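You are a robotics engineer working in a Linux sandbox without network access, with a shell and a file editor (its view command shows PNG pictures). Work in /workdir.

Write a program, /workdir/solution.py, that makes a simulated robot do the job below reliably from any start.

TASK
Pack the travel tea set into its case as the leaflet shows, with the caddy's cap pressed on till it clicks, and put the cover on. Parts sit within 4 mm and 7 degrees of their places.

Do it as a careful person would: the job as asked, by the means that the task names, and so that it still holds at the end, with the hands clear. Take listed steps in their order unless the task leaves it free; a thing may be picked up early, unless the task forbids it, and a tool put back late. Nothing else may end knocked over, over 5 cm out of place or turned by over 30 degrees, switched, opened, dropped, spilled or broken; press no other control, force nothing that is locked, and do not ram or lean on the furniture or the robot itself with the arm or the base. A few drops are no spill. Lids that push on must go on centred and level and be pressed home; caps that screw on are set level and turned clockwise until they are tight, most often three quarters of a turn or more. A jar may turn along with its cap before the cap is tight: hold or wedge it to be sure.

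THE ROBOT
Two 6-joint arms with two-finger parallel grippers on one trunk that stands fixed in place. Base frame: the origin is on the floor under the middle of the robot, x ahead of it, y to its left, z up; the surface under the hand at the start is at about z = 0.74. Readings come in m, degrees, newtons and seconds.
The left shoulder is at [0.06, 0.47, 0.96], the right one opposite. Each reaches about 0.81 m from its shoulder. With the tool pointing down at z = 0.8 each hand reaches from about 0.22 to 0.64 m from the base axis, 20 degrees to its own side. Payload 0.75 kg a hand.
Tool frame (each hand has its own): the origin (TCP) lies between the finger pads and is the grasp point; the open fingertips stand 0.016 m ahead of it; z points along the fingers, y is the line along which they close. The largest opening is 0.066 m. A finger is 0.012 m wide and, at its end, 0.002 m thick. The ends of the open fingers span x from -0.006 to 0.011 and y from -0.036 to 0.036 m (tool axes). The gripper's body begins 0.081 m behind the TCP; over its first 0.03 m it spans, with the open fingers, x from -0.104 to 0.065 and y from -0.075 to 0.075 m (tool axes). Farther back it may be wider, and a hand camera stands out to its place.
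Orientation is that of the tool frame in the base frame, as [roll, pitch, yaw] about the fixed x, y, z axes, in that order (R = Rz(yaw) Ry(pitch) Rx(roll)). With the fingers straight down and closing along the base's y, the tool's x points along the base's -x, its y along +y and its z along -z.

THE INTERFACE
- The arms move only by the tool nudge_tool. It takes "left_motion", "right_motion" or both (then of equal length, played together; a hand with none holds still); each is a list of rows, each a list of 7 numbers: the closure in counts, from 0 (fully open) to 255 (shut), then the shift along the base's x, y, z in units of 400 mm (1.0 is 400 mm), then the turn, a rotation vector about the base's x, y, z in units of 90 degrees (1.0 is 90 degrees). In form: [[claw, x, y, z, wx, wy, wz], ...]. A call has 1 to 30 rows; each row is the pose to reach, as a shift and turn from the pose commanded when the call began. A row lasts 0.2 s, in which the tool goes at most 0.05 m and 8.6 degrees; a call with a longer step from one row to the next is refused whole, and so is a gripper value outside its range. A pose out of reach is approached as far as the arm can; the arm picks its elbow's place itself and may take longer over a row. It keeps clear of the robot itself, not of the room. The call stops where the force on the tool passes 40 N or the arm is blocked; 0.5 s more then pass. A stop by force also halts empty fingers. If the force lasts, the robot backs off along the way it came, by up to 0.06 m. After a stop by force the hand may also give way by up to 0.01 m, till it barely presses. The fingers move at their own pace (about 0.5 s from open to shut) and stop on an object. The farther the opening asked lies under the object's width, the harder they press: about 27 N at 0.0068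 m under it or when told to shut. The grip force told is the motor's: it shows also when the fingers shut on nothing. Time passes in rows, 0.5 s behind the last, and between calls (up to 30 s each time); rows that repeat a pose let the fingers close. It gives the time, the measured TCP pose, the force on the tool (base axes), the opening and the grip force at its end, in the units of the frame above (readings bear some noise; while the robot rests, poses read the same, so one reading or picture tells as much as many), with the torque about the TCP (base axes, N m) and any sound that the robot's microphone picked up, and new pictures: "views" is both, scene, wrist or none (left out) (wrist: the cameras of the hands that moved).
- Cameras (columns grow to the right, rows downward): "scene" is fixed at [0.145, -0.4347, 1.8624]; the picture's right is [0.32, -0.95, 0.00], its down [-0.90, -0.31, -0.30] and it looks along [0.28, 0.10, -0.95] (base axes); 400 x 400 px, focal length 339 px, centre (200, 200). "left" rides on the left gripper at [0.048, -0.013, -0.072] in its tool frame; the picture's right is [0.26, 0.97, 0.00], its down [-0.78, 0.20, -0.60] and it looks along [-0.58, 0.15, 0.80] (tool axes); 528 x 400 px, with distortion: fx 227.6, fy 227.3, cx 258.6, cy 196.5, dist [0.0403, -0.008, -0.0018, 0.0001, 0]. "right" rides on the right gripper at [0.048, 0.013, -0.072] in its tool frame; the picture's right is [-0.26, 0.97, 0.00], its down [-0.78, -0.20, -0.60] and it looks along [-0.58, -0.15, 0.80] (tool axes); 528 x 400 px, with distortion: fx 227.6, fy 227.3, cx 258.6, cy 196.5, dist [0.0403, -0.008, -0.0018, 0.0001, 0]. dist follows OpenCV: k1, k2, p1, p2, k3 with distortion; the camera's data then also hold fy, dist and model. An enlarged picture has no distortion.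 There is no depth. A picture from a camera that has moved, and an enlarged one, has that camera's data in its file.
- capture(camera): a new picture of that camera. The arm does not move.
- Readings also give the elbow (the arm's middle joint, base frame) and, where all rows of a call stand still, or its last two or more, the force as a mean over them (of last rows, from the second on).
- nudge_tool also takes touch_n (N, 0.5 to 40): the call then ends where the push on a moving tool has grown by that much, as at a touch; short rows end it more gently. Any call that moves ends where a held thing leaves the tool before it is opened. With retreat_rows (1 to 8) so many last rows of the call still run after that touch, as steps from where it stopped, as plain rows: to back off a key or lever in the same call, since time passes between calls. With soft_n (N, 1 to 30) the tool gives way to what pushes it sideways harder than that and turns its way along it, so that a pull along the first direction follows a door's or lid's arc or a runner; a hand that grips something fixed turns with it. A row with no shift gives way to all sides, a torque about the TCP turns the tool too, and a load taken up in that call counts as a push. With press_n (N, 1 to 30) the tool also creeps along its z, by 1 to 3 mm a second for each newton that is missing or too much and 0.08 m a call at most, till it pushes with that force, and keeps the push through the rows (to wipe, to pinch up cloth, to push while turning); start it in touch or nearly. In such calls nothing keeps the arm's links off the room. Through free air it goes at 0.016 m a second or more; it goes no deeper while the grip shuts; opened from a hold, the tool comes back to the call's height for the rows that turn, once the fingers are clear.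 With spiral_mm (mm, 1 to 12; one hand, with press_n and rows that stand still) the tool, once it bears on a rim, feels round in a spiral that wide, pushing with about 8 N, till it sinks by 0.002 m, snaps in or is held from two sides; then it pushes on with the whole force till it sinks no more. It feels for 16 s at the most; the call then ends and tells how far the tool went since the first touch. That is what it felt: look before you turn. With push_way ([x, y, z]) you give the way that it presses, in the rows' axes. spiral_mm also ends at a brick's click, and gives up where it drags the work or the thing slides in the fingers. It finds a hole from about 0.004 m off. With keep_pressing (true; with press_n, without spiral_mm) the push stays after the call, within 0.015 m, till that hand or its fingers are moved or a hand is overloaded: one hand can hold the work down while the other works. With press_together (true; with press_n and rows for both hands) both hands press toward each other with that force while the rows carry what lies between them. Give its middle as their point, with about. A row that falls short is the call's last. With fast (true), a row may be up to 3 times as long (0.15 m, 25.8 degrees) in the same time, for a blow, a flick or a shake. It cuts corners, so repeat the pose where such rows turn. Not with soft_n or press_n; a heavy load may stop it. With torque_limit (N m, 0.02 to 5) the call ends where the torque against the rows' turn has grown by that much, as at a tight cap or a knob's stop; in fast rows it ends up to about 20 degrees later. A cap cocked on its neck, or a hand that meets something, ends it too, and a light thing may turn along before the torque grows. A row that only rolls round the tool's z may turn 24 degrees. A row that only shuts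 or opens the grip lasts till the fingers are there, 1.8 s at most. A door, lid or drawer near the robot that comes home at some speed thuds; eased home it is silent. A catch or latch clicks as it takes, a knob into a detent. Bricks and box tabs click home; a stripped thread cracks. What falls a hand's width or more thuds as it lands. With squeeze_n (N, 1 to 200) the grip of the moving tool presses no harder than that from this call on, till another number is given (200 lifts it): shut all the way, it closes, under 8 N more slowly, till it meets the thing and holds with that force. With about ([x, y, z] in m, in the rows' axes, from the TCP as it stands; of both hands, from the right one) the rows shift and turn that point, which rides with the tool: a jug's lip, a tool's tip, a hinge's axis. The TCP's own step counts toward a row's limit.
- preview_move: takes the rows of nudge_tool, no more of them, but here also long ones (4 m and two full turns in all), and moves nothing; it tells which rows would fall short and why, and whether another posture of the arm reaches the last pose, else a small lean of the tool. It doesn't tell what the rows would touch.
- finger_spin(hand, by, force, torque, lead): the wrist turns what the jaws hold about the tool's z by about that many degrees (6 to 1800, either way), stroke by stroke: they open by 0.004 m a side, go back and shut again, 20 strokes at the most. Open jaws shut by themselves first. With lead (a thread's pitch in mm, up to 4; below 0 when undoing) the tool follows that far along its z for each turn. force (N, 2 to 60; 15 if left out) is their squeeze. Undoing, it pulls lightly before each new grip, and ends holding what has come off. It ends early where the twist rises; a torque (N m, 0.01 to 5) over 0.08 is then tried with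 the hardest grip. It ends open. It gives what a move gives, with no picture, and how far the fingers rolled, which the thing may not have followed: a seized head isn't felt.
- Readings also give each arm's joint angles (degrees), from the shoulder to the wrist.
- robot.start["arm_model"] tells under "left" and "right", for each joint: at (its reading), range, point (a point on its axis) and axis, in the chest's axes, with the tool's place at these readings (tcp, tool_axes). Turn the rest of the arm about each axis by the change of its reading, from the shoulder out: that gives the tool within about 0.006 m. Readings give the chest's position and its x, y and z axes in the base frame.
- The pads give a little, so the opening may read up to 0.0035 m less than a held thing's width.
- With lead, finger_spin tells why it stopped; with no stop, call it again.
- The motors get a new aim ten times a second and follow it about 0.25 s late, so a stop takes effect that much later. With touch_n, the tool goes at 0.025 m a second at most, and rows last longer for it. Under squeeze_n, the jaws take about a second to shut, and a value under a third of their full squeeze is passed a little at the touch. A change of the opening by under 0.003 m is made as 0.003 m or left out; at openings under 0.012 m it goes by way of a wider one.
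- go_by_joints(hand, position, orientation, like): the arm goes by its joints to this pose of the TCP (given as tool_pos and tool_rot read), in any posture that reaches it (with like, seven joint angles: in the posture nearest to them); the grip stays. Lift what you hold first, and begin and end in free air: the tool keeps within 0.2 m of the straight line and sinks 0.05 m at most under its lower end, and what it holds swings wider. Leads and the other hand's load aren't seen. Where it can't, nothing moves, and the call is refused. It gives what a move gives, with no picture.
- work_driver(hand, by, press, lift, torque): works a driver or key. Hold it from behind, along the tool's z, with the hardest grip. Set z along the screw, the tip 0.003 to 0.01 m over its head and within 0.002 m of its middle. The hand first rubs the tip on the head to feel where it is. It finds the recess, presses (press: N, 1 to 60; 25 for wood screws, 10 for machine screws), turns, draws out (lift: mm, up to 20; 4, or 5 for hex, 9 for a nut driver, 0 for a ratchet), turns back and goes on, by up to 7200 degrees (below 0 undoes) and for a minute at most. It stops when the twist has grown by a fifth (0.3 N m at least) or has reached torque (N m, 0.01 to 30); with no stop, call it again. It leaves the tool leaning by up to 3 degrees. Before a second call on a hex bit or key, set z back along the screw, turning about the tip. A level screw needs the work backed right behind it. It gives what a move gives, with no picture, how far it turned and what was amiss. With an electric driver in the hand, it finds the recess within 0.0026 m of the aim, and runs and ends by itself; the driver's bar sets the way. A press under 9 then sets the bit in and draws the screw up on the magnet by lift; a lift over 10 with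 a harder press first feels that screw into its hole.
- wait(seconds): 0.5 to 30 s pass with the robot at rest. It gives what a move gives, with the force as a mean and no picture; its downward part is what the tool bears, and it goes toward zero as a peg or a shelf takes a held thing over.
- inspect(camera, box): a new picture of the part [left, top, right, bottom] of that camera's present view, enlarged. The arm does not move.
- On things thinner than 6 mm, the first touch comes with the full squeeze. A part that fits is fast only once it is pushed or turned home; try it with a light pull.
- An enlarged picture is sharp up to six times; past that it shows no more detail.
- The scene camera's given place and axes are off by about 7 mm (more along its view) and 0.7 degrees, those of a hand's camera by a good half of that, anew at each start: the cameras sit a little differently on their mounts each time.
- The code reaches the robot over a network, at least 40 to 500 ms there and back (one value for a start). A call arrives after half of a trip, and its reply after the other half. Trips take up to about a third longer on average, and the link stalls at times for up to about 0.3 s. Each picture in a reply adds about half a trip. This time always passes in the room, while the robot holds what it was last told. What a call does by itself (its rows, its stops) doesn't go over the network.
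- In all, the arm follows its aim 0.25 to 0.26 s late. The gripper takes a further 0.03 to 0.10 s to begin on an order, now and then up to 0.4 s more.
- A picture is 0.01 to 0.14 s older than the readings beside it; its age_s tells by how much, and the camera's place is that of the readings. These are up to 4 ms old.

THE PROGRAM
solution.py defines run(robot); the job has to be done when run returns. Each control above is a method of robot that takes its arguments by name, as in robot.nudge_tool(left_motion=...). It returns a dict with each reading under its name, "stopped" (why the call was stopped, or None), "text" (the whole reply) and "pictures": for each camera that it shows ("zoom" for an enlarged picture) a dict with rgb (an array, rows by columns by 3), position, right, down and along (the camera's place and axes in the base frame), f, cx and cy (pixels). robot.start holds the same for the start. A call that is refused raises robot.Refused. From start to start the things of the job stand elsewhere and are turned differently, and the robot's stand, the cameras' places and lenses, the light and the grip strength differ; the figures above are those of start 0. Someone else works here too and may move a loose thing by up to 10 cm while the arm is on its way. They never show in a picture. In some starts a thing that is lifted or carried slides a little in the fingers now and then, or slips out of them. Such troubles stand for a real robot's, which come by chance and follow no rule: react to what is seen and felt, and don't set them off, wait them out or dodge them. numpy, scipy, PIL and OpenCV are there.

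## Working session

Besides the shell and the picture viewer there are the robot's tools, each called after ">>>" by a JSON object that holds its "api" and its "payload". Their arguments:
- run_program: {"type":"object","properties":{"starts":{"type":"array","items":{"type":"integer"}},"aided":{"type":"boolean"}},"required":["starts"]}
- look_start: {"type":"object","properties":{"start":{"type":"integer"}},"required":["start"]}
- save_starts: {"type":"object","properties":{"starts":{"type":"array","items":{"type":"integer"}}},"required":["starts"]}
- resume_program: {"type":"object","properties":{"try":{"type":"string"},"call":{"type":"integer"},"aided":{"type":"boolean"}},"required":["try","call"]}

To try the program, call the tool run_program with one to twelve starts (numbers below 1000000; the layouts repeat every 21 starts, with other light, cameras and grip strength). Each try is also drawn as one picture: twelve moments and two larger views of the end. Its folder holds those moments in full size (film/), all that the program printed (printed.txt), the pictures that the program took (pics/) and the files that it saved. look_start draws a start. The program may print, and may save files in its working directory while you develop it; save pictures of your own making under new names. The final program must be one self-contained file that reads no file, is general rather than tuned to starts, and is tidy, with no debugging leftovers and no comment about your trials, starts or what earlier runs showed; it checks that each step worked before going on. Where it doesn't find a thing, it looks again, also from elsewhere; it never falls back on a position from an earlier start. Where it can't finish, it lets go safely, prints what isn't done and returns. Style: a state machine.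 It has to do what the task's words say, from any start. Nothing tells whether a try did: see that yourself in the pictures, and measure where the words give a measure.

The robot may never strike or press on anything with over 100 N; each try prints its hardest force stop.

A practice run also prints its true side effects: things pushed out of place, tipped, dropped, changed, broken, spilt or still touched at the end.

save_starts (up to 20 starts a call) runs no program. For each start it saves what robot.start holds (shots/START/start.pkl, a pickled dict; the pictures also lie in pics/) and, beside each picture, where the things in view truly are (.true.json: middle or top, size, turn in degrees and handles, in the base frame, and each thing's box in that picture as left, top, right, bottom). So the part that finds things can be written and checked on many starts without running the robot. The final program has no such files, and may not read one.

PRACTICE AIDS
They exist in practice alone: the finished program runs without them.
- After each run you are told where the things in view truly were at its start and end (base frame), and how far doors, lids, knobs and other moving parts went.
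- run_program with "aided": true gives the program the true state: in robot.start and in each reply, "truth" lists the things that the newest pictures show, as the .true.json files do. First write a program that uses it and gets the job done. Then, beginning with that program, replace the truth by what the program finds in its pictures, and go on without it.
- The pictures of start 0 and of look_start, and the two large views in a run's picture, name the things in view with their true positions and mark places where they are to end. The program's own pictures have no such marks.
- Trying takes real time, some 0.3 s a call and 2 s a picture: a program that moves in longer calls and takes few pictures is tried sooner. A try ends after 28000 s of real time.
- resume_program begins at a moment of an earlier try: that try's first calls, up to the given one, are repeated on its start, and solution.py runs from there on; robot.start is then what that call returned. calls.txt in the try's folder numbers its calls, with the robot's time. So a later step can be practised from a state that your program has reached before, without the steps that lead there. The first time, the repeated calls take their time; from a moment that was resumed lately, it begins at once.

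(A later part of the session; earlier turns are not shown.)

```bash
cd /workdir; cat src/b_shapes.py
```

```text
# ---------------------------------------------------------------- shapes (given in millimetres)

class Convex:
    """A convex solid: the hull of 3-D corners, or an (r, z) profile turned about the z axis."""

    def __init__(self, corners):
        corners = np.array(corners, float) * MM
        self.round = corners.shape[1] == 2
        if self.round:
            a = np.arange(64) * np.pi / 32
            r, z = corners[:, :1], corners[:, 1:]
            self.points = np.stack([r * np.cos(a), r * np.sin(a), z + 0 * a], -1).reshape(-1, 3)
            corners = np.r_[corners, corners * [-1, 1]]
        else:
            self.points = corners
        planes = np.unique(ConvexHull(corners).equations.round(7), axis=0)
        self.planes = planes[planes[:, 0] >= 0] if self.round else planes

    def gap(self, P):
        """Distance of points from the surface, negative inside."""
        if self.round:
            P = np.stack([np.hypot(P[..., 0], P[..., 1]), P[..., 2]], -1)
        return (P @ self.planes[:, :-1].T + self.planes[:, -1]).max(-1)

    def outline(self, eye, count):
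        """Points and tangents of the silhouette as seen from an eye."""
        rays = self.points - eye
        along = unit(rays.mean(0))
        across = unit(np.cross(along, [0.31, 0.57, 0.76]))
        flat = rays @ np.stack([across, np.cross(along, across)], 1) / np.maximum(rays @ along, MM)[:, None]
        ring = cv2.convexHull((flat * 1000).astype(np.float32), returnPoints=False)[:, 0]
        ring = np.r_[ring, ring[0]]
        length = np.r_[0, np.cumsum(norm(np.diff(flat[ring], axis=0), axis=1))]
        at = (np.arange(count) + 0.5) / count * length[-1]
        i = np.searchsorted(length, at) - 1
        a, b = self.points[ring[i]], self.points[ring[i + 1]]
        return a + ((at - length[i]) / (length[i + 1] - length[i]))[:, None] * (b - a), unit(b - a)


def box(x, y, z):
    return Convex(list(itertools.product(x, y, z)))


def circle(r, z, count=40, centre=(0, 0), ridge=0.0):
    """Edge samples: point, tangent, and the half width of a bright band
    (0 for a plain edge, below 0 for one that is brighter on its right)."""
    a = (np.arange(count) + 0.5) * 2 * np.pi / count
    c, s, o = np.cos(a), np.sin(a), np.zeros(count)
    return np.stack([(centre[0] + r * c) * MM, (centre[1] + r * s) * MM, o + z * MM, -s, c, o, o + ridge * MM], 1)


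def lip(edges, eye):
    """Edges with each bright band, taken as a round lip, given by its silhouettes from an eye."""
    bands = np.concatenate([edges[edges[:, 6] > 0] * [1, 1, 1, way, way, way, 1] for way in (-1, 1)])
    across = unit(np.cross(bands[:, 3:6], bands[:, :3] - eye))
    shown = across[:, 2] > np.where((across * bands[:, :3])[:, :2].sum(1) > 0, -0.2, 0.15)
    bands = np.c_[bands[:, :3] + bands[:, 6:] * across, bands[:, 3:6], -bands[:, 6]]
    return np.r_[edges[edges[:, 6] <= 0], bands[shown]]


def signed(edges, way):
    """The edges of an outline that is brighter outside (way 1) or inside (way -1), seen from above."""
    return edges * [1, 1, 1, way, way, way, 0] - [0, 0, 0, 0, 0, 0, MM]


def line(a, b, step=6.0):
    a, b = np.array(a, float), np.array(b, float)
    count = max(2, int(norm(b - a) / step))
    share = (np.arange(count)[:, None] + 0.5) / count
    return np.c_[(a + share * (b - a)) * MM, np.tile(np.r_[unit(b - a), 0.0], (count, 1))]


def rectangle(x, y, z, step=6.0, centre=(0, 0), corner=0.0):
    """The sides of a rectangle, but for some length at each corner."""
    ends = np.array([(centre[0] + i * x, centre[1] + j * y, z) for i, j in ((-1, -1), (1, -1), (1, 1), (-1, 1))])
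    return np.concatenate([line(a + corner * unit(b - a), b - corner * unit(b - a), step)
                           for a, b in zip(np.roll(ends, 1, 0), ends)])


def band(r, z, out, up, *paints, count=16, centre=(0, 0)):
    """A colour patch: points on a circle, their normals, and the paints that they may show."""
    rows = circle(r, z, count, centre)
    return rows[:, :3], unit(np.c_[out * rows[:, 4], -out * rows[:, 3], np.full(count, up)]), paints


def spots(points, *paints, normal=UP):
    """A colour patch of single points."""
    points = np.array(list(points), float) * MM
    return points, np.tile(normal, (len(points), 1)), paints


def frame(x, y, z, *paints, step=40.0, out=0.0):
    """A colour patch along a rectangle."""
    rows = rectangle(x, y, z, step)
    return rows[:, :3], unit(np.c_[out * rows[:, 4], -out * rows[:, 3], np.ones(len(rows))]), paints


class Shape:
    """Convex pieces, the edges drawn on them, the silhouettes that are edges too (piece, samples,
    lowest and highest z), and the colour patches. Seen from close by, or fallen over, a thing may
    show finer edges. A hollow thing hides its own edges only behind its walls."""

    def __init__(self, pieces, edges=(), outlines=(), patches=(), fine=None, walls=None):
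        self.pieces, self.patches, self.round, self.contents = pieces, patches, pieces[0].round, []
        self.walls = Shape(walls) if walls else self
        self.points = np.concatenate([piece.points for piece in pieces])
        self.outlines = [(pieces[i], *rest) for i, *rest in outlines]
        self.edges = np.concatenate(edges) if edges else np.zeros((0, 7))
        self.fine = np.concatenate(fine) if fine else self.edges
        low, high = self.points.min(0), self.points.max(0)
        self.middle, self.height = (low + high) / 2, high[2]
        self.corners = np.array([self.middle] + list(itertools.product(*zip(low, high))))
        self.size = norm(self.points - self.middle, axis=1).max()
        self.radius = norm(self.points[:, :2], axis=1).max()

    def gap(self, P):
        return np.min([piece.gap(P) for piece in self.pieces], axis=0)


# A colour is log green, log red less that, and log blue less that, all against the fingers' grey.
TINTS = np.float32([[0, 1, 0], [1, -1, -1], [0, 0, 1]])
PAINTS = {name: np.float32(values) for name, values in {
    "table": (1.0, -0.12, -0.07, 0.22, 0.025, 0.025), "wood": (1.35, 0.165, -0.32, 0.17, 0.035, 0.065),
    "foam": (1.1, 0.03, -0.01, 0.15, 0.02, 0.02), "paper": (1.58, 0.0, 0.0, 0.14, 0.025, 0.025),
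    "wicker": (1.05, 0.2, -0.33, 0.22, 0.045, 0.07), "cloth": (0.7, 0.25, -0.1, 0.36, 0.27, 0.2),
    "handle": (0.6, 0.2, -0.1, 0.29, 0.06, 0.055), "rim": (1.46, 0.02, -0.085, 0.15, 0.035, 0.035),
    "green": (1.04, -0.06, -0.24, 0.12, 0.04, 0.04), "green inside": (0.92, -0.15, -0.15, 0.16, 0.025, 0.025),
    "blue": (0.42, -0.06, 0.21, 0.17, 0.08, 0.08), "blue inside": (0.9, -0.05, 0.025, 0.15, 0.015, 0.02),
    "white": (1.08, 0.04, -0.09, 0.14, 0.055, 0.05), "white inside": (0.95, 0.0, -0.018, 0.16, 0.015, 0.02),
    "black": (0.0, 0.19, -0.3, 0.22, 0.04, 0.06), "black inside": (-0.35, 0.2, -0.18, 0.25, 0.075, 0.09),
    "clay": (0.2, 0.56, -0.29, 0.12, 0.04, 0.04), "clay inside": (-0.4, 0.51, -0.17, 0.22, 0.1, 0.075),
    "cream": (1.19, 0.085, -0.21, 0.12, 0.025, 0.03), "cream inside": (0.68, 0.05, -0.175, 0.24, 0.022, 0.045),
    "foil": (1.25, 0.1, -0.4, 0.29, 0.055, 0.13), "label": (0.1, 0.85, -0.28, 0.2, 0.13, 0.075),
    "tin": (1.45, 0.0, -0.025, 0.24, 0.03, 0.032), "tin side": (0.58, 0.16, -0.3, 0.15, 0.1, 0.1),
    "steel": (1.5, -0.025, 0.025, 0.32, 0.03, 0.035), "steel inside": (0.92, -0.03, 0.055, 0.25, 0.016, 0.02),
    "mesh": (0.72, 0.08, -0.2, 0.16, 0.1, 0.09), "lid": (0.87, 0.335, -0.09, 0.12, 0.04, 0.04),
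    "scoop": (0.56, 0.28, -0.33, 0.18, 0.05, 0.11),
}.items()}
PAINTS.update({name + " lit": (values + np.float32([0.25, 0, 0, 0.15, 0.01, 0.01])) for name, values in PAINTS.items()})
GROUND = ("table", "wood", "foam")


def vessel(profile, rim, thick, inside, outside):
    """An open pot with a round lip, which is centred level with its profile's last point."""
    top, wide = profile[-1][1], max(r for r, _ in profile)
    return Shape([Convex(profile)], [circle(rim + 0.2, top + 0.4, 56, ridge=1.6)], [(0, 64, 3.0, top - 3.0)],
                 [band(0.6 * rim, top, 0, 1, inside, count=8), band(rim, top + 0.4, 0, 1, "rim"),
                  band(wide - 1, np.tile([0.35, 0.55, 0.75], 10) * top, 1, -0.2, outside, count=30),
                  band(wide + 8, 0, 1, 0.3, *GROUND)], fine=[circle(rim, top, 56, ridge=thick)])


def cup(inside, outside):
    return vessel([(14, 0), (18.45, 4.5), (20.75, 9), (22, 15), (23.6, 33)], 21.85, 1.05, inside, outside)


def trough(section, *sides):
    return Convex([(x, side * y, z) for x in (-53, 53) for side in sides for y, z in section])


PARTS = {
    "scoop": Shape(
        [trough([(0, 0), (4, 0.6), (8, 2.7), (10.4, 7), (10.9, 11), (10.9, 14.3)], -1, 1)],
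        [line((-52, y, 14.3), (52, y, 14.3), 4) for y in (-10.9, -8.05, 8.05, 10.9)]
        + [line((x, side * a[0], a[1]), (x, side * b[0], b[1]), 1.2) for x in (-53, 53) for side in (-1, 1)
           for a, b in (((0, 2.7), (3.3, 3.1)), ((3.3, 3.1), (6.5, 5.5)), ((6.5, 5.5), (8.05, 11)), ((8.05, 14.3), (10.9, 14.3)))],
        [(0, 90, -1, 13.8)],
        [spots(itertools.product(range(-30, 31, 12), (-5, 5), [8]), "scoop"),
         spots(itertools.product((-47, 47), (-5, 0, 5), [6]), "scoop"), frame(62, 21, 4, *GROUND, step=14, out=0.5)],
        walls=[trough(part, side) for side in (-1, 1) for part in (
            [(0, 0), (4, 0.6), (8, 2.7), (6.5, 5.5), (0, 2.7)], [(8, 2.7), (10.9, 9), (10.9, 14.3), (8.05, 14.3), (6.5, 5.5)])]),
    "green cup": cup("green inside", "green"),
    "blue cup": cup("blue inside", "blue"),
    "white cup": cup("white inside", "white"),
    "black cup": cup("black inside", "black"),
    "pot": vessel([(21, 0), (27.7, 6), (29.55, 11), (30, 17), (29.75, 30), (28.45, 44.9)], 26.95, 1.05, "clay inside", "clay"),
    "pitcher": vessel([(19, 0), (24.6, 6), (26.45, 11), (27.05, 17), (26.35, 35), (24.95, 59.1)], 23.8, 1.2, "cream inside", "cream"),
    "caddy": Shape(
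        [Convex([(21.55, 0), (22.55, 1), (22.55, 50), (21.55, 51)]), Convex([(20.1, 51), (20.1, 61.5), (18.8, 62.4)])],
        [circle(18.8, 62.4), circle(22.55, 43.5), circle(22.55, 7.5)], [(0, 56, -1, 49), (1, 40, 54, 62)],
        [band(12, 63, 0, 1, "foil"), band(22.5, 36, 1, 0, "label"), band(22.5, 14, 1, 0, "label"),
         band(31, 0, 1, 0.3, *GROUND)]),
    "cap": Shape(
        [Convex([(22.7, -0.3), (22.7, 14.35), (21.25, 16)])], [circle(21.25, 16, 56)], [(0, 56, -1, 13.8)],
        [band(18, 16, 0, 1, "tin"), band(8, 16, 0, 1, "tin", count=6), band(23, 7, 1, 0, "tin side"),
         band(31, 0, 1, 0.6, *GROUND)], fine=[circle(21.25, 16, 56), circle(22.7, 14.35, 56)]),
    "infuser": Shape(
        [Convex([(26.9, 25.3), (26.9, 36.6)]), Convex([(21, 0), (23.1, 2), (23.1, 25.3)])],
        [circle(26.9, 36.6, 56), circle(23.5, 36.6, 56)], [(0, 56, 24, 35.5), (1, 48, -1, 24)],
        [band(14, 37, 0, 1, "steel inside", count=8), band(25, 37, 0, 1, "steel"), band(23, 14, 1, -0.4, "mesh"),
         band(34, 0, 1, 0.3, *GROUND)]),
    "lid": Shape(
        [Convex([(27.5, 7), (27.35, 9.2), (18, 12), (7, 14)]), Convex([(7.9, 13), (6.9, 25), (6.7, 26.8)]),
         Convex([(21, 0), (21, 7)])],
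        [], [(0, 72, 0, 30)],
        [band(23, 10, 0, 1, "lid"), band(12, 13, 0, 1, "lid", count=8), band(36, 2, 1, 0.8, *GROUND)],
        fine=[circle(27.35, 9.2, 60), circle(6.7, 26.8, 20)]),
}

FOAM, FLOOR = 25.0, 10.0
POCKETS = {"green cup": (-102, -23.8, 23.3), "blue cup": (-34, -23.8, 23.3), "white cup": (34, -23.8, 23.3),
           "black cup": (102, -23.8, 23.3), "pot": (-88, 47, 31.45), "pitcher": (5, 47, 28.5), "caddy": (92, 47, 23.95)}
SLOT = (0, -71.5)
CASE = Shape(
    [box((-138.5, 138.5), (-93.5, 93.5), (0, FOAM)), box((-146, 146), (-101, 101), (0, FLOOR))],
    [circle(r, FOAM, 32, (x, y)) for x, y, r in POCKETS.values()]
    + [rectangle(54.55, 12.85, FOAM, centre=SLOT), signed(rectangle(134.9, 89.8, FOAM + 1.1), 1)], [],
    [spots(itertools.product(range(-120, 121, 60), (-70, 8), [FOAM]), "foam"), frame(124, 82, FOAM, "foam"),
     spots([(x + i, y + j, FLOOR + 1) for x, y, _ in list(POCKETS.values())[4:] for i, j in ((-7, 0), (7, 0), (0, 7), (0, -7))], "wood"),
     frame(166, 121, 0, "table", "wood", out=0.5)])
COVER = Shape(
    [box((-144.1, 144.1), (-99.2, 99.2), (0, 86.8)), box((-54.2, 54.2), (-7.7, 7.7), (107, 118)),
     box((-46, 46), (-5, 5), (86.8, 107))],
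    [rectangle(144.1, 99.2, 86.8, 8)], [(0, 150, -1, 86), (1, 60, 100, 130)],
    [frame(130, 85, 87, "wood", step=70), spots([(x, 0, 116) for x in range(-36, 37, 12)], "handle"),
     frame(165, 120, 0, "table", out=3.0), frame(80, 50, 87, "wood")])
BOARD = Shape(
    [box((-140, 140), (-160, 160), (0, 8))], [signed(rectangle(140, 160, 8), -1)], [],
    [frame(128, 148, 8, "wood"), frame(154, 174, 0, "table", out=0.3)])
BASKET = Shape(
    [Convex([(i * x, j * y, z) for i in (-1, 1) for j in (-1, 1) for x, y, z in ((200, 135, 0), (205, 140, 77))]),
     Convex([(i * x, j * y, z) for i in (-1, 1) for j in (-1, 1) for x, y, z in ((195, 130, 77), (170, 60, 138))])],
    [signed(rectangle(205, 140, 75, 8, corner=20), -1)], [],
    [frame(199, 134, 72, "wicker"), frame(175, 110, 40, "wicker", "cloth"), frame(222, 157, 0, "table", out=2.0)],
    walls=[box((-150, 150), (-60, 60), (0, 100))])
LEAFLET = Shape(
    [Convex([(x, y, z) for y in (-210, 210) for x, z in ((-96.5, 0), (96.5, 0), (0, 265))])], [], [],
    [spots([(-96.5 + 0.364 * z, y, z) for y in range(-195, 196, 30) for z in (8, 50)], "paper", normal=(-0.94, 0, 0.34)),
     spots([(-96.5 + 0.364 * z, y, z) for y in (-200, 200) for z in range(20, 200, 30)], "paper", normal=(-0.94, 0, 0.34)),
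     spots([(-108, y, 0) for y in range(-200, 201, 25)] + [(x, y, 0) for x in (-90, -70) for y in (-230, 230)], "table")])

# Where each thing belongs: on what, at which place in that, and how far it has to go in.
SEATS = {"scoop": ("case", (*SLOT, 20.5), 5.5),
         **{name: ("case", (x, y, FLOOR), 16) for name, (x, y, _) in POCKETS.items()},
         "cap": ("caddy", (0, 0, 52.5), 10), "infuser": ("pot", (0, 0, 19.5), 26.5), "lid": ("infuser", (0, 0, 30), 7),
         "cover": ("case", (0, 0, FLOOR), 17)}

PAD_X, TIP = 2.4, 17.0
FLANGE = ((11.5, -29.5), (16, -37), (17, -47), (17, -70))


def fingers(width):
    """Both fingers of a gripper that is open by a width (m), in the tool frame."""
    def corner(x, y, z):
        return PAD_X + x, side * (width / MM / 2 + y), z

    pieces, edges = [], []
    for side in (-1, 1):
        pieces.append(Convex([corner(s * x, y, z) for s in (-1, 1) for x, y, z in (
            (5.1, 0, TIP), (5.1, 2.5, TIP), (13.5, 17.5, -21), (27, 6, -47), (19, 25, -47), (22, 8, -75), (20, 27, -75))]))
        pieces.append(Convex([corner(s * x, y, z) for s in (-1, 1) for y in (18, 37.5) for x, z in FLANGE]))
        edges += [line(corner(4, 0, TIP), corner(-4, 0, TIP), 1.0), line(corner(5.1, 2.5, TIP), corner(13.45, 17.5, -21), 2.5),
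                  line(corner(-5.1, 0, TIP), corner(-24.85, 5.5, -41), 3.5)]
    return Shape(pieces, edges)


class Body:
    """A thing in the room."""

    def __init__(self, name, shape, T):
        self.name, self.shape, self.T = name, shape, T

    @property
    def middle(self):
        return apply(self.T, self.shape.middle)

    def gap(self, P):
        return self.shape.gap(apply(inv(self.T), P))


def filled(places):
    """The case with parts at places in it: their edges count as its own, their colours stand for its pockets'."""
    shape = copy.copy(CASE)
    shape.contents = [Body(name, PARTS[name], T) for name, T in places.items() if name in PARTS]
    tops = [(apply(body.T, points), normals, paints) for body in shape.contents[:5] for points, normals, paints in body.shape.patches[:1]]
    shape.patches = CASE.patches[:2] + tops + CASE.patches[3:]
    return shape
```

```bash
cd /workdir; cat tools/fin.py; cd tools; for r in 020_start10 020_start13 020_start58 020_start19 020_start11; do python fin.py $r; done
```

```text
# final placement errors from the truth in an aided run's log:  fin.py 020
from lg import *
Z=dict(scoop=.768,cup=.767,pot=.773,pitcher=.780,caddy=.781,cap=.810,infuser=.788,lid=.813,cover=.810)
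def final(d):
    log,_=pickle.load(open(d+'/log.pkl','rb')); last={}; first={}
    for e in log:
        tr=e['out'].get('truth') or []; c=[t for t in tr if t['name']=='fitted tea case']
        if not c: continue
        c=c[0]; first.setdefault('case',c); last['casetruth']=c; C=inv(pose(turn(2,c['yaw']*DEG),np.array(c['centre'])*[1,1,0]))
        for t in tr:
            n=NAMES.get(t['name']); p=apply(C,np.array(t['centre']))
            if t['name']=='tasting cup': n=min((m for m in POCKETS if 'cup' in m),key=lambda m:norm(p[:2]/MM-POCKETS[m][:2])); n=n if norm(p[:2]/MM-POCKETS[n][:2])<20 else None
            if n in SEATS: last[n]=(p,t['tilt'],(t['yaw']-c['yaw']+90)%180-90)
    o=''
    for n in SEATS:
        if n not in last: o+=' %s:?'%n[:3]; continue
        r={'cap':'caddy','infuser':'pot','lid':'pot'}.get(n,n); p,tilt,yaw=last[n]; e=p[:2]/MM-SEATS[r][1][:2]; dz=(p[2]-Z['cup' if 'cup' in n else n])/MM
        o+=' %s %.1f'%(n[:3],norm(e))+('/z%+.0f'%dz if abs(dz)>.9 else '')+('/t%d'%tilt if tilt>1 else '')+('/y%d'%yaw if n in('scoop','cover') and abs(yaw)>1 else '')
        if n in('infuser','lid'): o+='(%.1f)'%norm((p-last['pot'][0])[:2]/MM)
    return o+' case moved %.0f'%(norm(np.array(first['case']['centre'])-last['casetruth']['centre'])/MM)
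if __name__=='__main__':
    for d in sorted(glob.glob(f'/workdir/runs/{sys.argv[1]}*')): print(d[-7:],final(d))
start10  sco 2.6 gre 0.3 blu 1.3 whi 1.3 bla 1.5 pot 0.7 pit 0.7 cad 1.7 cap 1.7 inf 2.5(2.0) lid 3.8(3.2) cov 1.4 case moved 0
start13  sco 2.6 gre 1.0 blu 1.3 whi 1.4 bla 0.3 pot 1.7 pit 2.4 cad 1.3 cap 1.3 inf 3.1(1.4) lid 4.5(2.8) cov 1.4 case moved 0
start58  sco 0.6 gre 0.8 blu 1.2 whi 1.2 bla 0.5 pot 1.0 pit 1.9 cad 0.8 cap 0.8 inf 0.9(1.0) lid 0.9(1.0) cov 0.0 case moved 0
start19  sco 1.0 gre 1.1 blu 0.7 whi 0.9 bla 1.4 pot 1.6 pit 0.3 cad 0.7 cap 0.7 inf 2.6(1.0) lid 2.6(1.0) cov 1.0 case moved 2
start11  sco 0.7 gre 1.3 blu 1.0 whi 1.8 bla 1.5 pot 1.2 pit 1.9 cad 0.4 cap 0.4 inf 1.9(1.0) lid 1.9(1.0) cov 1.0 case moved 0
```

```bash
cd /workdir; cat tools/lg.py; cat exp/devrun.py; grep -n "lid\|infuser" runs/020_start13/trace.txt | tail -40 | cut -c1-260
```

```text
import sys,pickle,glob,io,json,os; from dev import *
def rundir(run): return sorted(glob.glob(f'/workdir/runs/{run}*'))[0]
def load(run): return pickle.load(open(rundir(run)+'/log.pkl','rb'))
def thaw(data):
    class U(pickle.Unpickler):
        def find_class(s,m,n): return Exception if n=='Refused' else super().find_class(m,n)
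        def persistent_load(s,k):
            a,b=k.split(':'); return SHAPES.get(b) if a=='shape' else getattr(sol,b) if a=='class' else None
    j=U(io.BytesIO(data)).load(); S=j.scene
    if S.packed: S.shapes=dict(SHAPES); S.shapes['case']=S.bodies['case'].shape=filled(S.packed)
    return j
class Run:
    def __init__(s,run):
        s.dir=rundir(run); s.log,s.snaps=load(run)
        fs=sorted(glob.glob(s.dir+'/pics/*.png'),key=lambda f:int(os.path.basename(f).split('_')[0]))
        fs=[f for f in fs if not os.path.basename(f).startswith('000')]
        s.files=dict(zip([i for i,e in enumerate(s.log) if e['name']=='capture'],fs))
    def picture(s,i):
        p=dict(list(s.log[i]['out']['pictures'].values())[0]); p['rgb']=cv2.imread(s.files[i])[...,::-1].copy(); return p
    def look(s,i):
        "job before look i, its focus, and the (masked) shot"
        focus,data=s.snaps['look',i]; job=thaw(data); p=s.picture(i); shot=Shot(job.arm,p); shot.rgb=p['rgb']; shot.play=job.arm.play.copy(); shot.mask_fingers()
        return job,focus,shot
    def state(s,i,name=None): return thaw(next(v for k,v in s.snaps.items() if k[0]=='state' and k[1]==i and name in (None,k[2])))
    def truth(s,i): return s.log[i]['out'].get('truth')
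def crop(shot,bodies,box=None,S=2.0,others=()):
    im=cv2.resize(shot.rgb,None,fx=S,fy=S,interpolation=cv2.INTER_CUBIC); im=np.uint8(255*(im/255.)**.8)
    for k,b in enumerate(bodies):
        for u in shot.edges(b.shape,b.T,others)[0]: cv2.circle(im,tuple(int(x) for x in np.round((u+.5)*S-.5)),1,[(255,0,255),(0,255,255),(0,255,0)][k%3],-1)
    return im if box is None else im[int(box[1]*S):int(box[3]*S),int(box[0]*S):int(box[2]*S)]
if __name__=='__main__':
    log,snaps=load(sys.argv[1]); a,b=int(sys.argv[2]),int(sys.argv[3])
    for i in range(a,min(b+1,len(log))):
        e=log[i]; o=e['out']
        if e['name']!='nudge_tool': print(i,e['name'],e['tag']); continue
        h='left' if 'left_motion' in e['args'] else 'right'; r=np.array(e['args'][h+'_motion'])
        print(i,e['tag'][:8],h[0],len(r),'d',(r[-1,1:4]*400).round(0),(r[-1,4:]*90).round(0),'p',(np.array(o[h+'_tool_pos'])*1e3).round(1),'q',np.array(o[h+'_joint angles'])[[0,1,3,4,5,6]].round(0),'f',np.array(o[h+'_contact_force']).round(0),'w%.1f'%(o[h+'_grip_width']*1e3),'STOP' if o['stopped'] else '',o.get('heard',''))


# ======== development harness
import pickle, time, traceback, copy, os
np.set_printoptions(suppress=True, precision=1, linewidth=200)
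DEV = dict(blocked=6, stops=2, calls=1000, cpu=500, wall=2400, until=None, quiet=False)
DEV.update(DEVCFG)
class Abort(Exception): pass
NAMES = {'fitted tea case':'case','clay brewing pot':'pot','sharing pitcher':'pitcher','sealed travel caddy':'caddy','steel infuser':'infuser','clay pot lid':'lid','bamboo tea scoop':'scoop','bamboo case cover':'cover','travel caddy cap':'cap','tea ware board':'board'}
class Logged:
    def __init__(s, robot):
        s.robot, s.start, s.Refused, s.log, s.tag, s.truth, s.stops, s.t0, s.c0 = robot, robot.start, robot.Refused, [], "", [], 0, time.time(), time.process_time()
        s.log.append(dict(name="start", tag="", args={}, out=dict(robot.start)))
    def __getattr__(s, name):
        def call(**k):
            o = getattr(s.robot, name)(**k); d = dict(o)
            d["pictures"] = {c: {a: b for a, b in p.items() if a != "rgb"} for c, p in (o.get("pictures") or {}).items()}
            s.log.append(dict(name=name, tag=s.tag, args=k, out=d))
            if name == "capture": s.truth = o.get("truth") or []
            s.stops += bool(o.get("stopped") and "left the" not in o["stopped"])
            for line in o["text"].splitlines():
                if not line.startswith(("left_", "right_", "left joints", "right joints", "clock", "chest", "taken", "truth", "stops so")): print("   TEXT", len(s.log) - 1, line[:130])
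            if s.stops > DEV["stops"] or len(s.log) > DEV["calls"] or time.process_time() - s.c0 > DEV["cpu"] or time.time() - s.t0 > DEV["wall"]: raise Abort()
            return o
        return call
def snapshot(job):
    rs = [(a.robot, a.reply) for a in job.arms]
    for a in job.arms: a.robot, a.reply = None, {k: v for k, v in a.reply.items() if k not in ("pictures", "truth")}
    import io
    class P(pickle.Pickler):
        def persistent_id(s, o):
            if isinstance(o, Shape): return "shape:" + next((n for n, v in SHAPES.items() if v is o), "case")
            if isinstance(o, type) and o.__module__ == Job.__module__: return "class:" + o.__name__
            if isinstance(o, Shot): return "shot:"
        def reducer_override(s, o):
            if type(o).__module__ == Job.__module__ and not isinstance(o, type): return object.__new__, (type(o),), o.__dict__
            return NotImplemented
    f = io.BytesIO(); P(f).dump(job)
    for a, (r, y) in zip(job.arms, rs): a.robot, a.reply = r, y
    return f.getvalue()
def terr(robot, name, T):
    c = apply(T, SHAPES[name].middle)
    ts = [t for t in robot.truth if NAMES.get(t["name"]) == name or ("cup" in name and t["name"] == "tasting cup")]
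    if not ts: return "-"
    t = min(ts, key=lambda t: norm(np.array(t["centre"]) - c))
    return "%s tilt %.0f/%s" % ((c - t["centre"]) / MM, lean(T) / DEG, t["tilt"]) + ("" if SHAPES[name].round else " yaw %.1f" % ((heading(T) / DEG - t["yaw"] + 90) % 180 - 90))
def run(robot):
    import contextlib
    with open("trace.txt", "w", buffering=1) as f, contextlib.redirect_stdout(f): run_(robot)
    lines = open("trace.txt").read().splitlines()
    print("\n".join(l[:250] for l in lines[-2:]))
def run_(robot):
    robot = Logged(robot); job = Job(robot); snaps = {}
    out = []
    look0 = Job.look
    def look(s, focus=None, *a, **k):
        snaps["look", len(robot.log)] = (focus, snapshot(s))
        r = look0(s, focus, *a, **k); B = s.scene.bodies; F = r[1]
        print("   look %d: %d seen%s" % (len(robot.log) - 1, len(F), " LOST %s" % s.scene.lost if s.scene.lost else ""),
              "| %s %s %s" % (focus, "%.2f" % F[focus].support if focus in F else "UNSEEN", terr(robot, focus, B[focus].T)) if focus else "",
              "| held %.2f %s grip %s" % (F[s.name].support if s.name in F else -1, terr(robot, s.name, s.arm.tool @ inv(s.grip)), log6(inv(s.leg.grip) @ s.grip) / [MM, MM, MM, DEG, DEG, DEG]) if s.grip is not None else "")
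        return r
    Job.look = look
    straight0, init0 = Arm.straight, Blocked.__init__
    def straight(s, T, *a, **k):
        straight0(s, T, *a, **k); s.miss = (s.tool - T)[:3, 3] / MM
        if robot.tag in ("set_down", "press", "insert"): print("      %d miss" % (len(robot.log) - 1), s.miss, "f", np.array(s.reply[s.hand + "_contact_force"]), "gap %.1f" % (job.gap() / MM) if job.grip is not None else "")
    Arm.straight = straight
    def init(s, *a): print("   BLOCKED", len(robot.log) - 1, str(a)[:80], [f.name for f in traceback.extract_stack()[-6:-1]]); init0(s, *a)
    Blocked.__init__ = init
    state = job.survey
    try:
        while state:
            robot.tag = state.__name__; snaps["state", len(robot.log) - 1, state.__name__] = snapshot(job)
            a = job.arm
            if state.__name__ == "approach":
                g = job.leg; print("== %s %s cost %.1f tilt %.0f/%.0f %s" % (job.name, g.arm.hand, g.cost, 180 - lean(g.take) / DEG, 180 - lean(g.leave) / DEG, "seat" if g.goal is None else np.round(g.goal[:3, 3], 3).tolist()),
                                   "t=%.0f cpu=%.0f wall=%.0f" % (max(a.reply["clock"] for a in job.arms), time.process_time() - robot.c0, time.time() - robot.t0))
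            elif state.__name__ not in ("select", "grasp", "check"):
                print("%d %s %s" % (len(robot.log) - 1, state.__name__, job.name), "w=%.1f f=%s" % (a.width / MM, np.array(a.reply[a.hand + "_contact_force"])))
            if DEV["until"] in job.done or job.tries["blocked"] > DEV["blocked"]: break
            state = job.step(state)
    except Exception:
        print(traceback.format_exc()[-900:])
    Job.look, Arm.straight, Blocked.__init__ = look0, straight0, init0
    pickle.dump((robot.log, snaps), open("log.pkl", "wb"))
    print("END calls=%d t=%.0f cpu=%.0f wall=%.0f" % (len(robot.log), max(a.reply["clock"] for a in job.arms), time.process_time() - robot.c0, time.time() - robot.t0), "left:", [n for n in SEATS if n not in job.done], {k: v for k, v in job.tries.items() if k not in SEATS and k != "survey" and v or v > 2})
313:== infuser left cost 5.9 tilt 33/33 [0.31, -0.015, 0.74] t=1254 cpu=111 wall=1025
314:   look 582: 1 seen | infuser 0.88 [3.3 1.4 0.4] tilt 0/0 
315:   look 584: 1 seen | infuser 0.90 [3.4 1.5 0.4] tilt 0/0 
316:590 carry infuser w=52.7 f=[0.4 0.2 2.3]
318:593 line_up infuser w=52.7 f=[  4.2 -11.7  -2.8]
321:596 set_down infuser w=52.7 f=[1.  1.1 3.7]
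324:598 release infuser w=52.7 f=[-0.6  5.3  6.3]
325:   look 602: 3 seen | infuser 0.91 [ 3.1 -0.2  0.3] tilt 0/0 
326:602 preview infuser w=65.7 f=[ 3.6 -9.6 -6.2]
329:== infuser right cost 0.0 tilt 0/0 seat t=1335 cpu=113 wall=1067
330:   look 613: 2 seen | infuser 0.80 [ 3.4 -0.2  0.3] tilt 0/0 
331:   look 615: 2 seen | infuser 0.94 [ 3.4 -0.2  0.3] tilt 0/0 
332:618 carry infuser w=52.7 f=[ 0.  -0.4  5. ]
334:621 line_up infuser w=52.7 f=[12.2  6.8 -1.9]
338:626 insert infuser w=52.7 f=[2.6 0.6 3.6]
343:630 release infuser w=52.7 f=[1.4 1.  6.4]
344:   look 634: 3 seen | infuser 0.76 [2.2 0.5 1.6] tilt 2/0 
345:634 accept infuser w=65.7 f=[-0.6  0.1 -6.6]
346:== lid left cost 3.0 tilt 1/0 [0.325, -0.015, 0.74] t=1381 cpu=115 wall=1097
347:   look 641: 2 seen | lid 0.90 [ 4.6  1.1 -0.3] tilt 1/0 
348:   look 643: 2 seen | lid 0.86 [ 2.8  1.2 -0.3] tilt 1/0 
349:646 carry lid w=13.9 f=[ 3.8 -1.   4.7]
351:649 line_up lid w=13.9 f=[-8.6 17.6 -1.4]
354:652 set_down lid w=13.9 f=[ 0.5 -1.7  2.3]
357:654 release lid w=13.9 f=[-7.1 12.2  2.8]
358:   look 658: 3 seen | lid 0.98 [ 2.8 -0.8 -0. ] tilt 0/0 
359:658 preview lid w=26.0 f=[-1.2  1.5 -4.9]
361:   look 665: 2 seen | infuser 0.68 [ 3.4  0.2 -0.2] tilt 0/0 
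362:== lid right cost 0.0 tilt 0/0 seat t=1452 cpu=117 wall=1136
363:   look 669: 2 seen | lid 0.99 [ 3.1 -0.5 -0.4] tilt 0/0 
364:   look 671: 2 seen | lid 0.96 [ 2.9 -0.7 -0.5] tilt 0/0 
365:674 carry lid w=13.9 f=[-5.3 -7.9  3.3]
367:677 line_up lid w=13.9 f=[12.5  6.3 -2.8]
371:682 insert lid w=13.9 f=[0.  1.5 2.3]
376:686 release lid w=13.9 f=[1.9 1.1 7.1]
377:   look 690: 2 seen | lid 0.90 [ 4.8  1.  -1.6] tilt 2/0 
378:690 accept lid w=26.0 f=[ 0.2 -0.2 -5.7]
```

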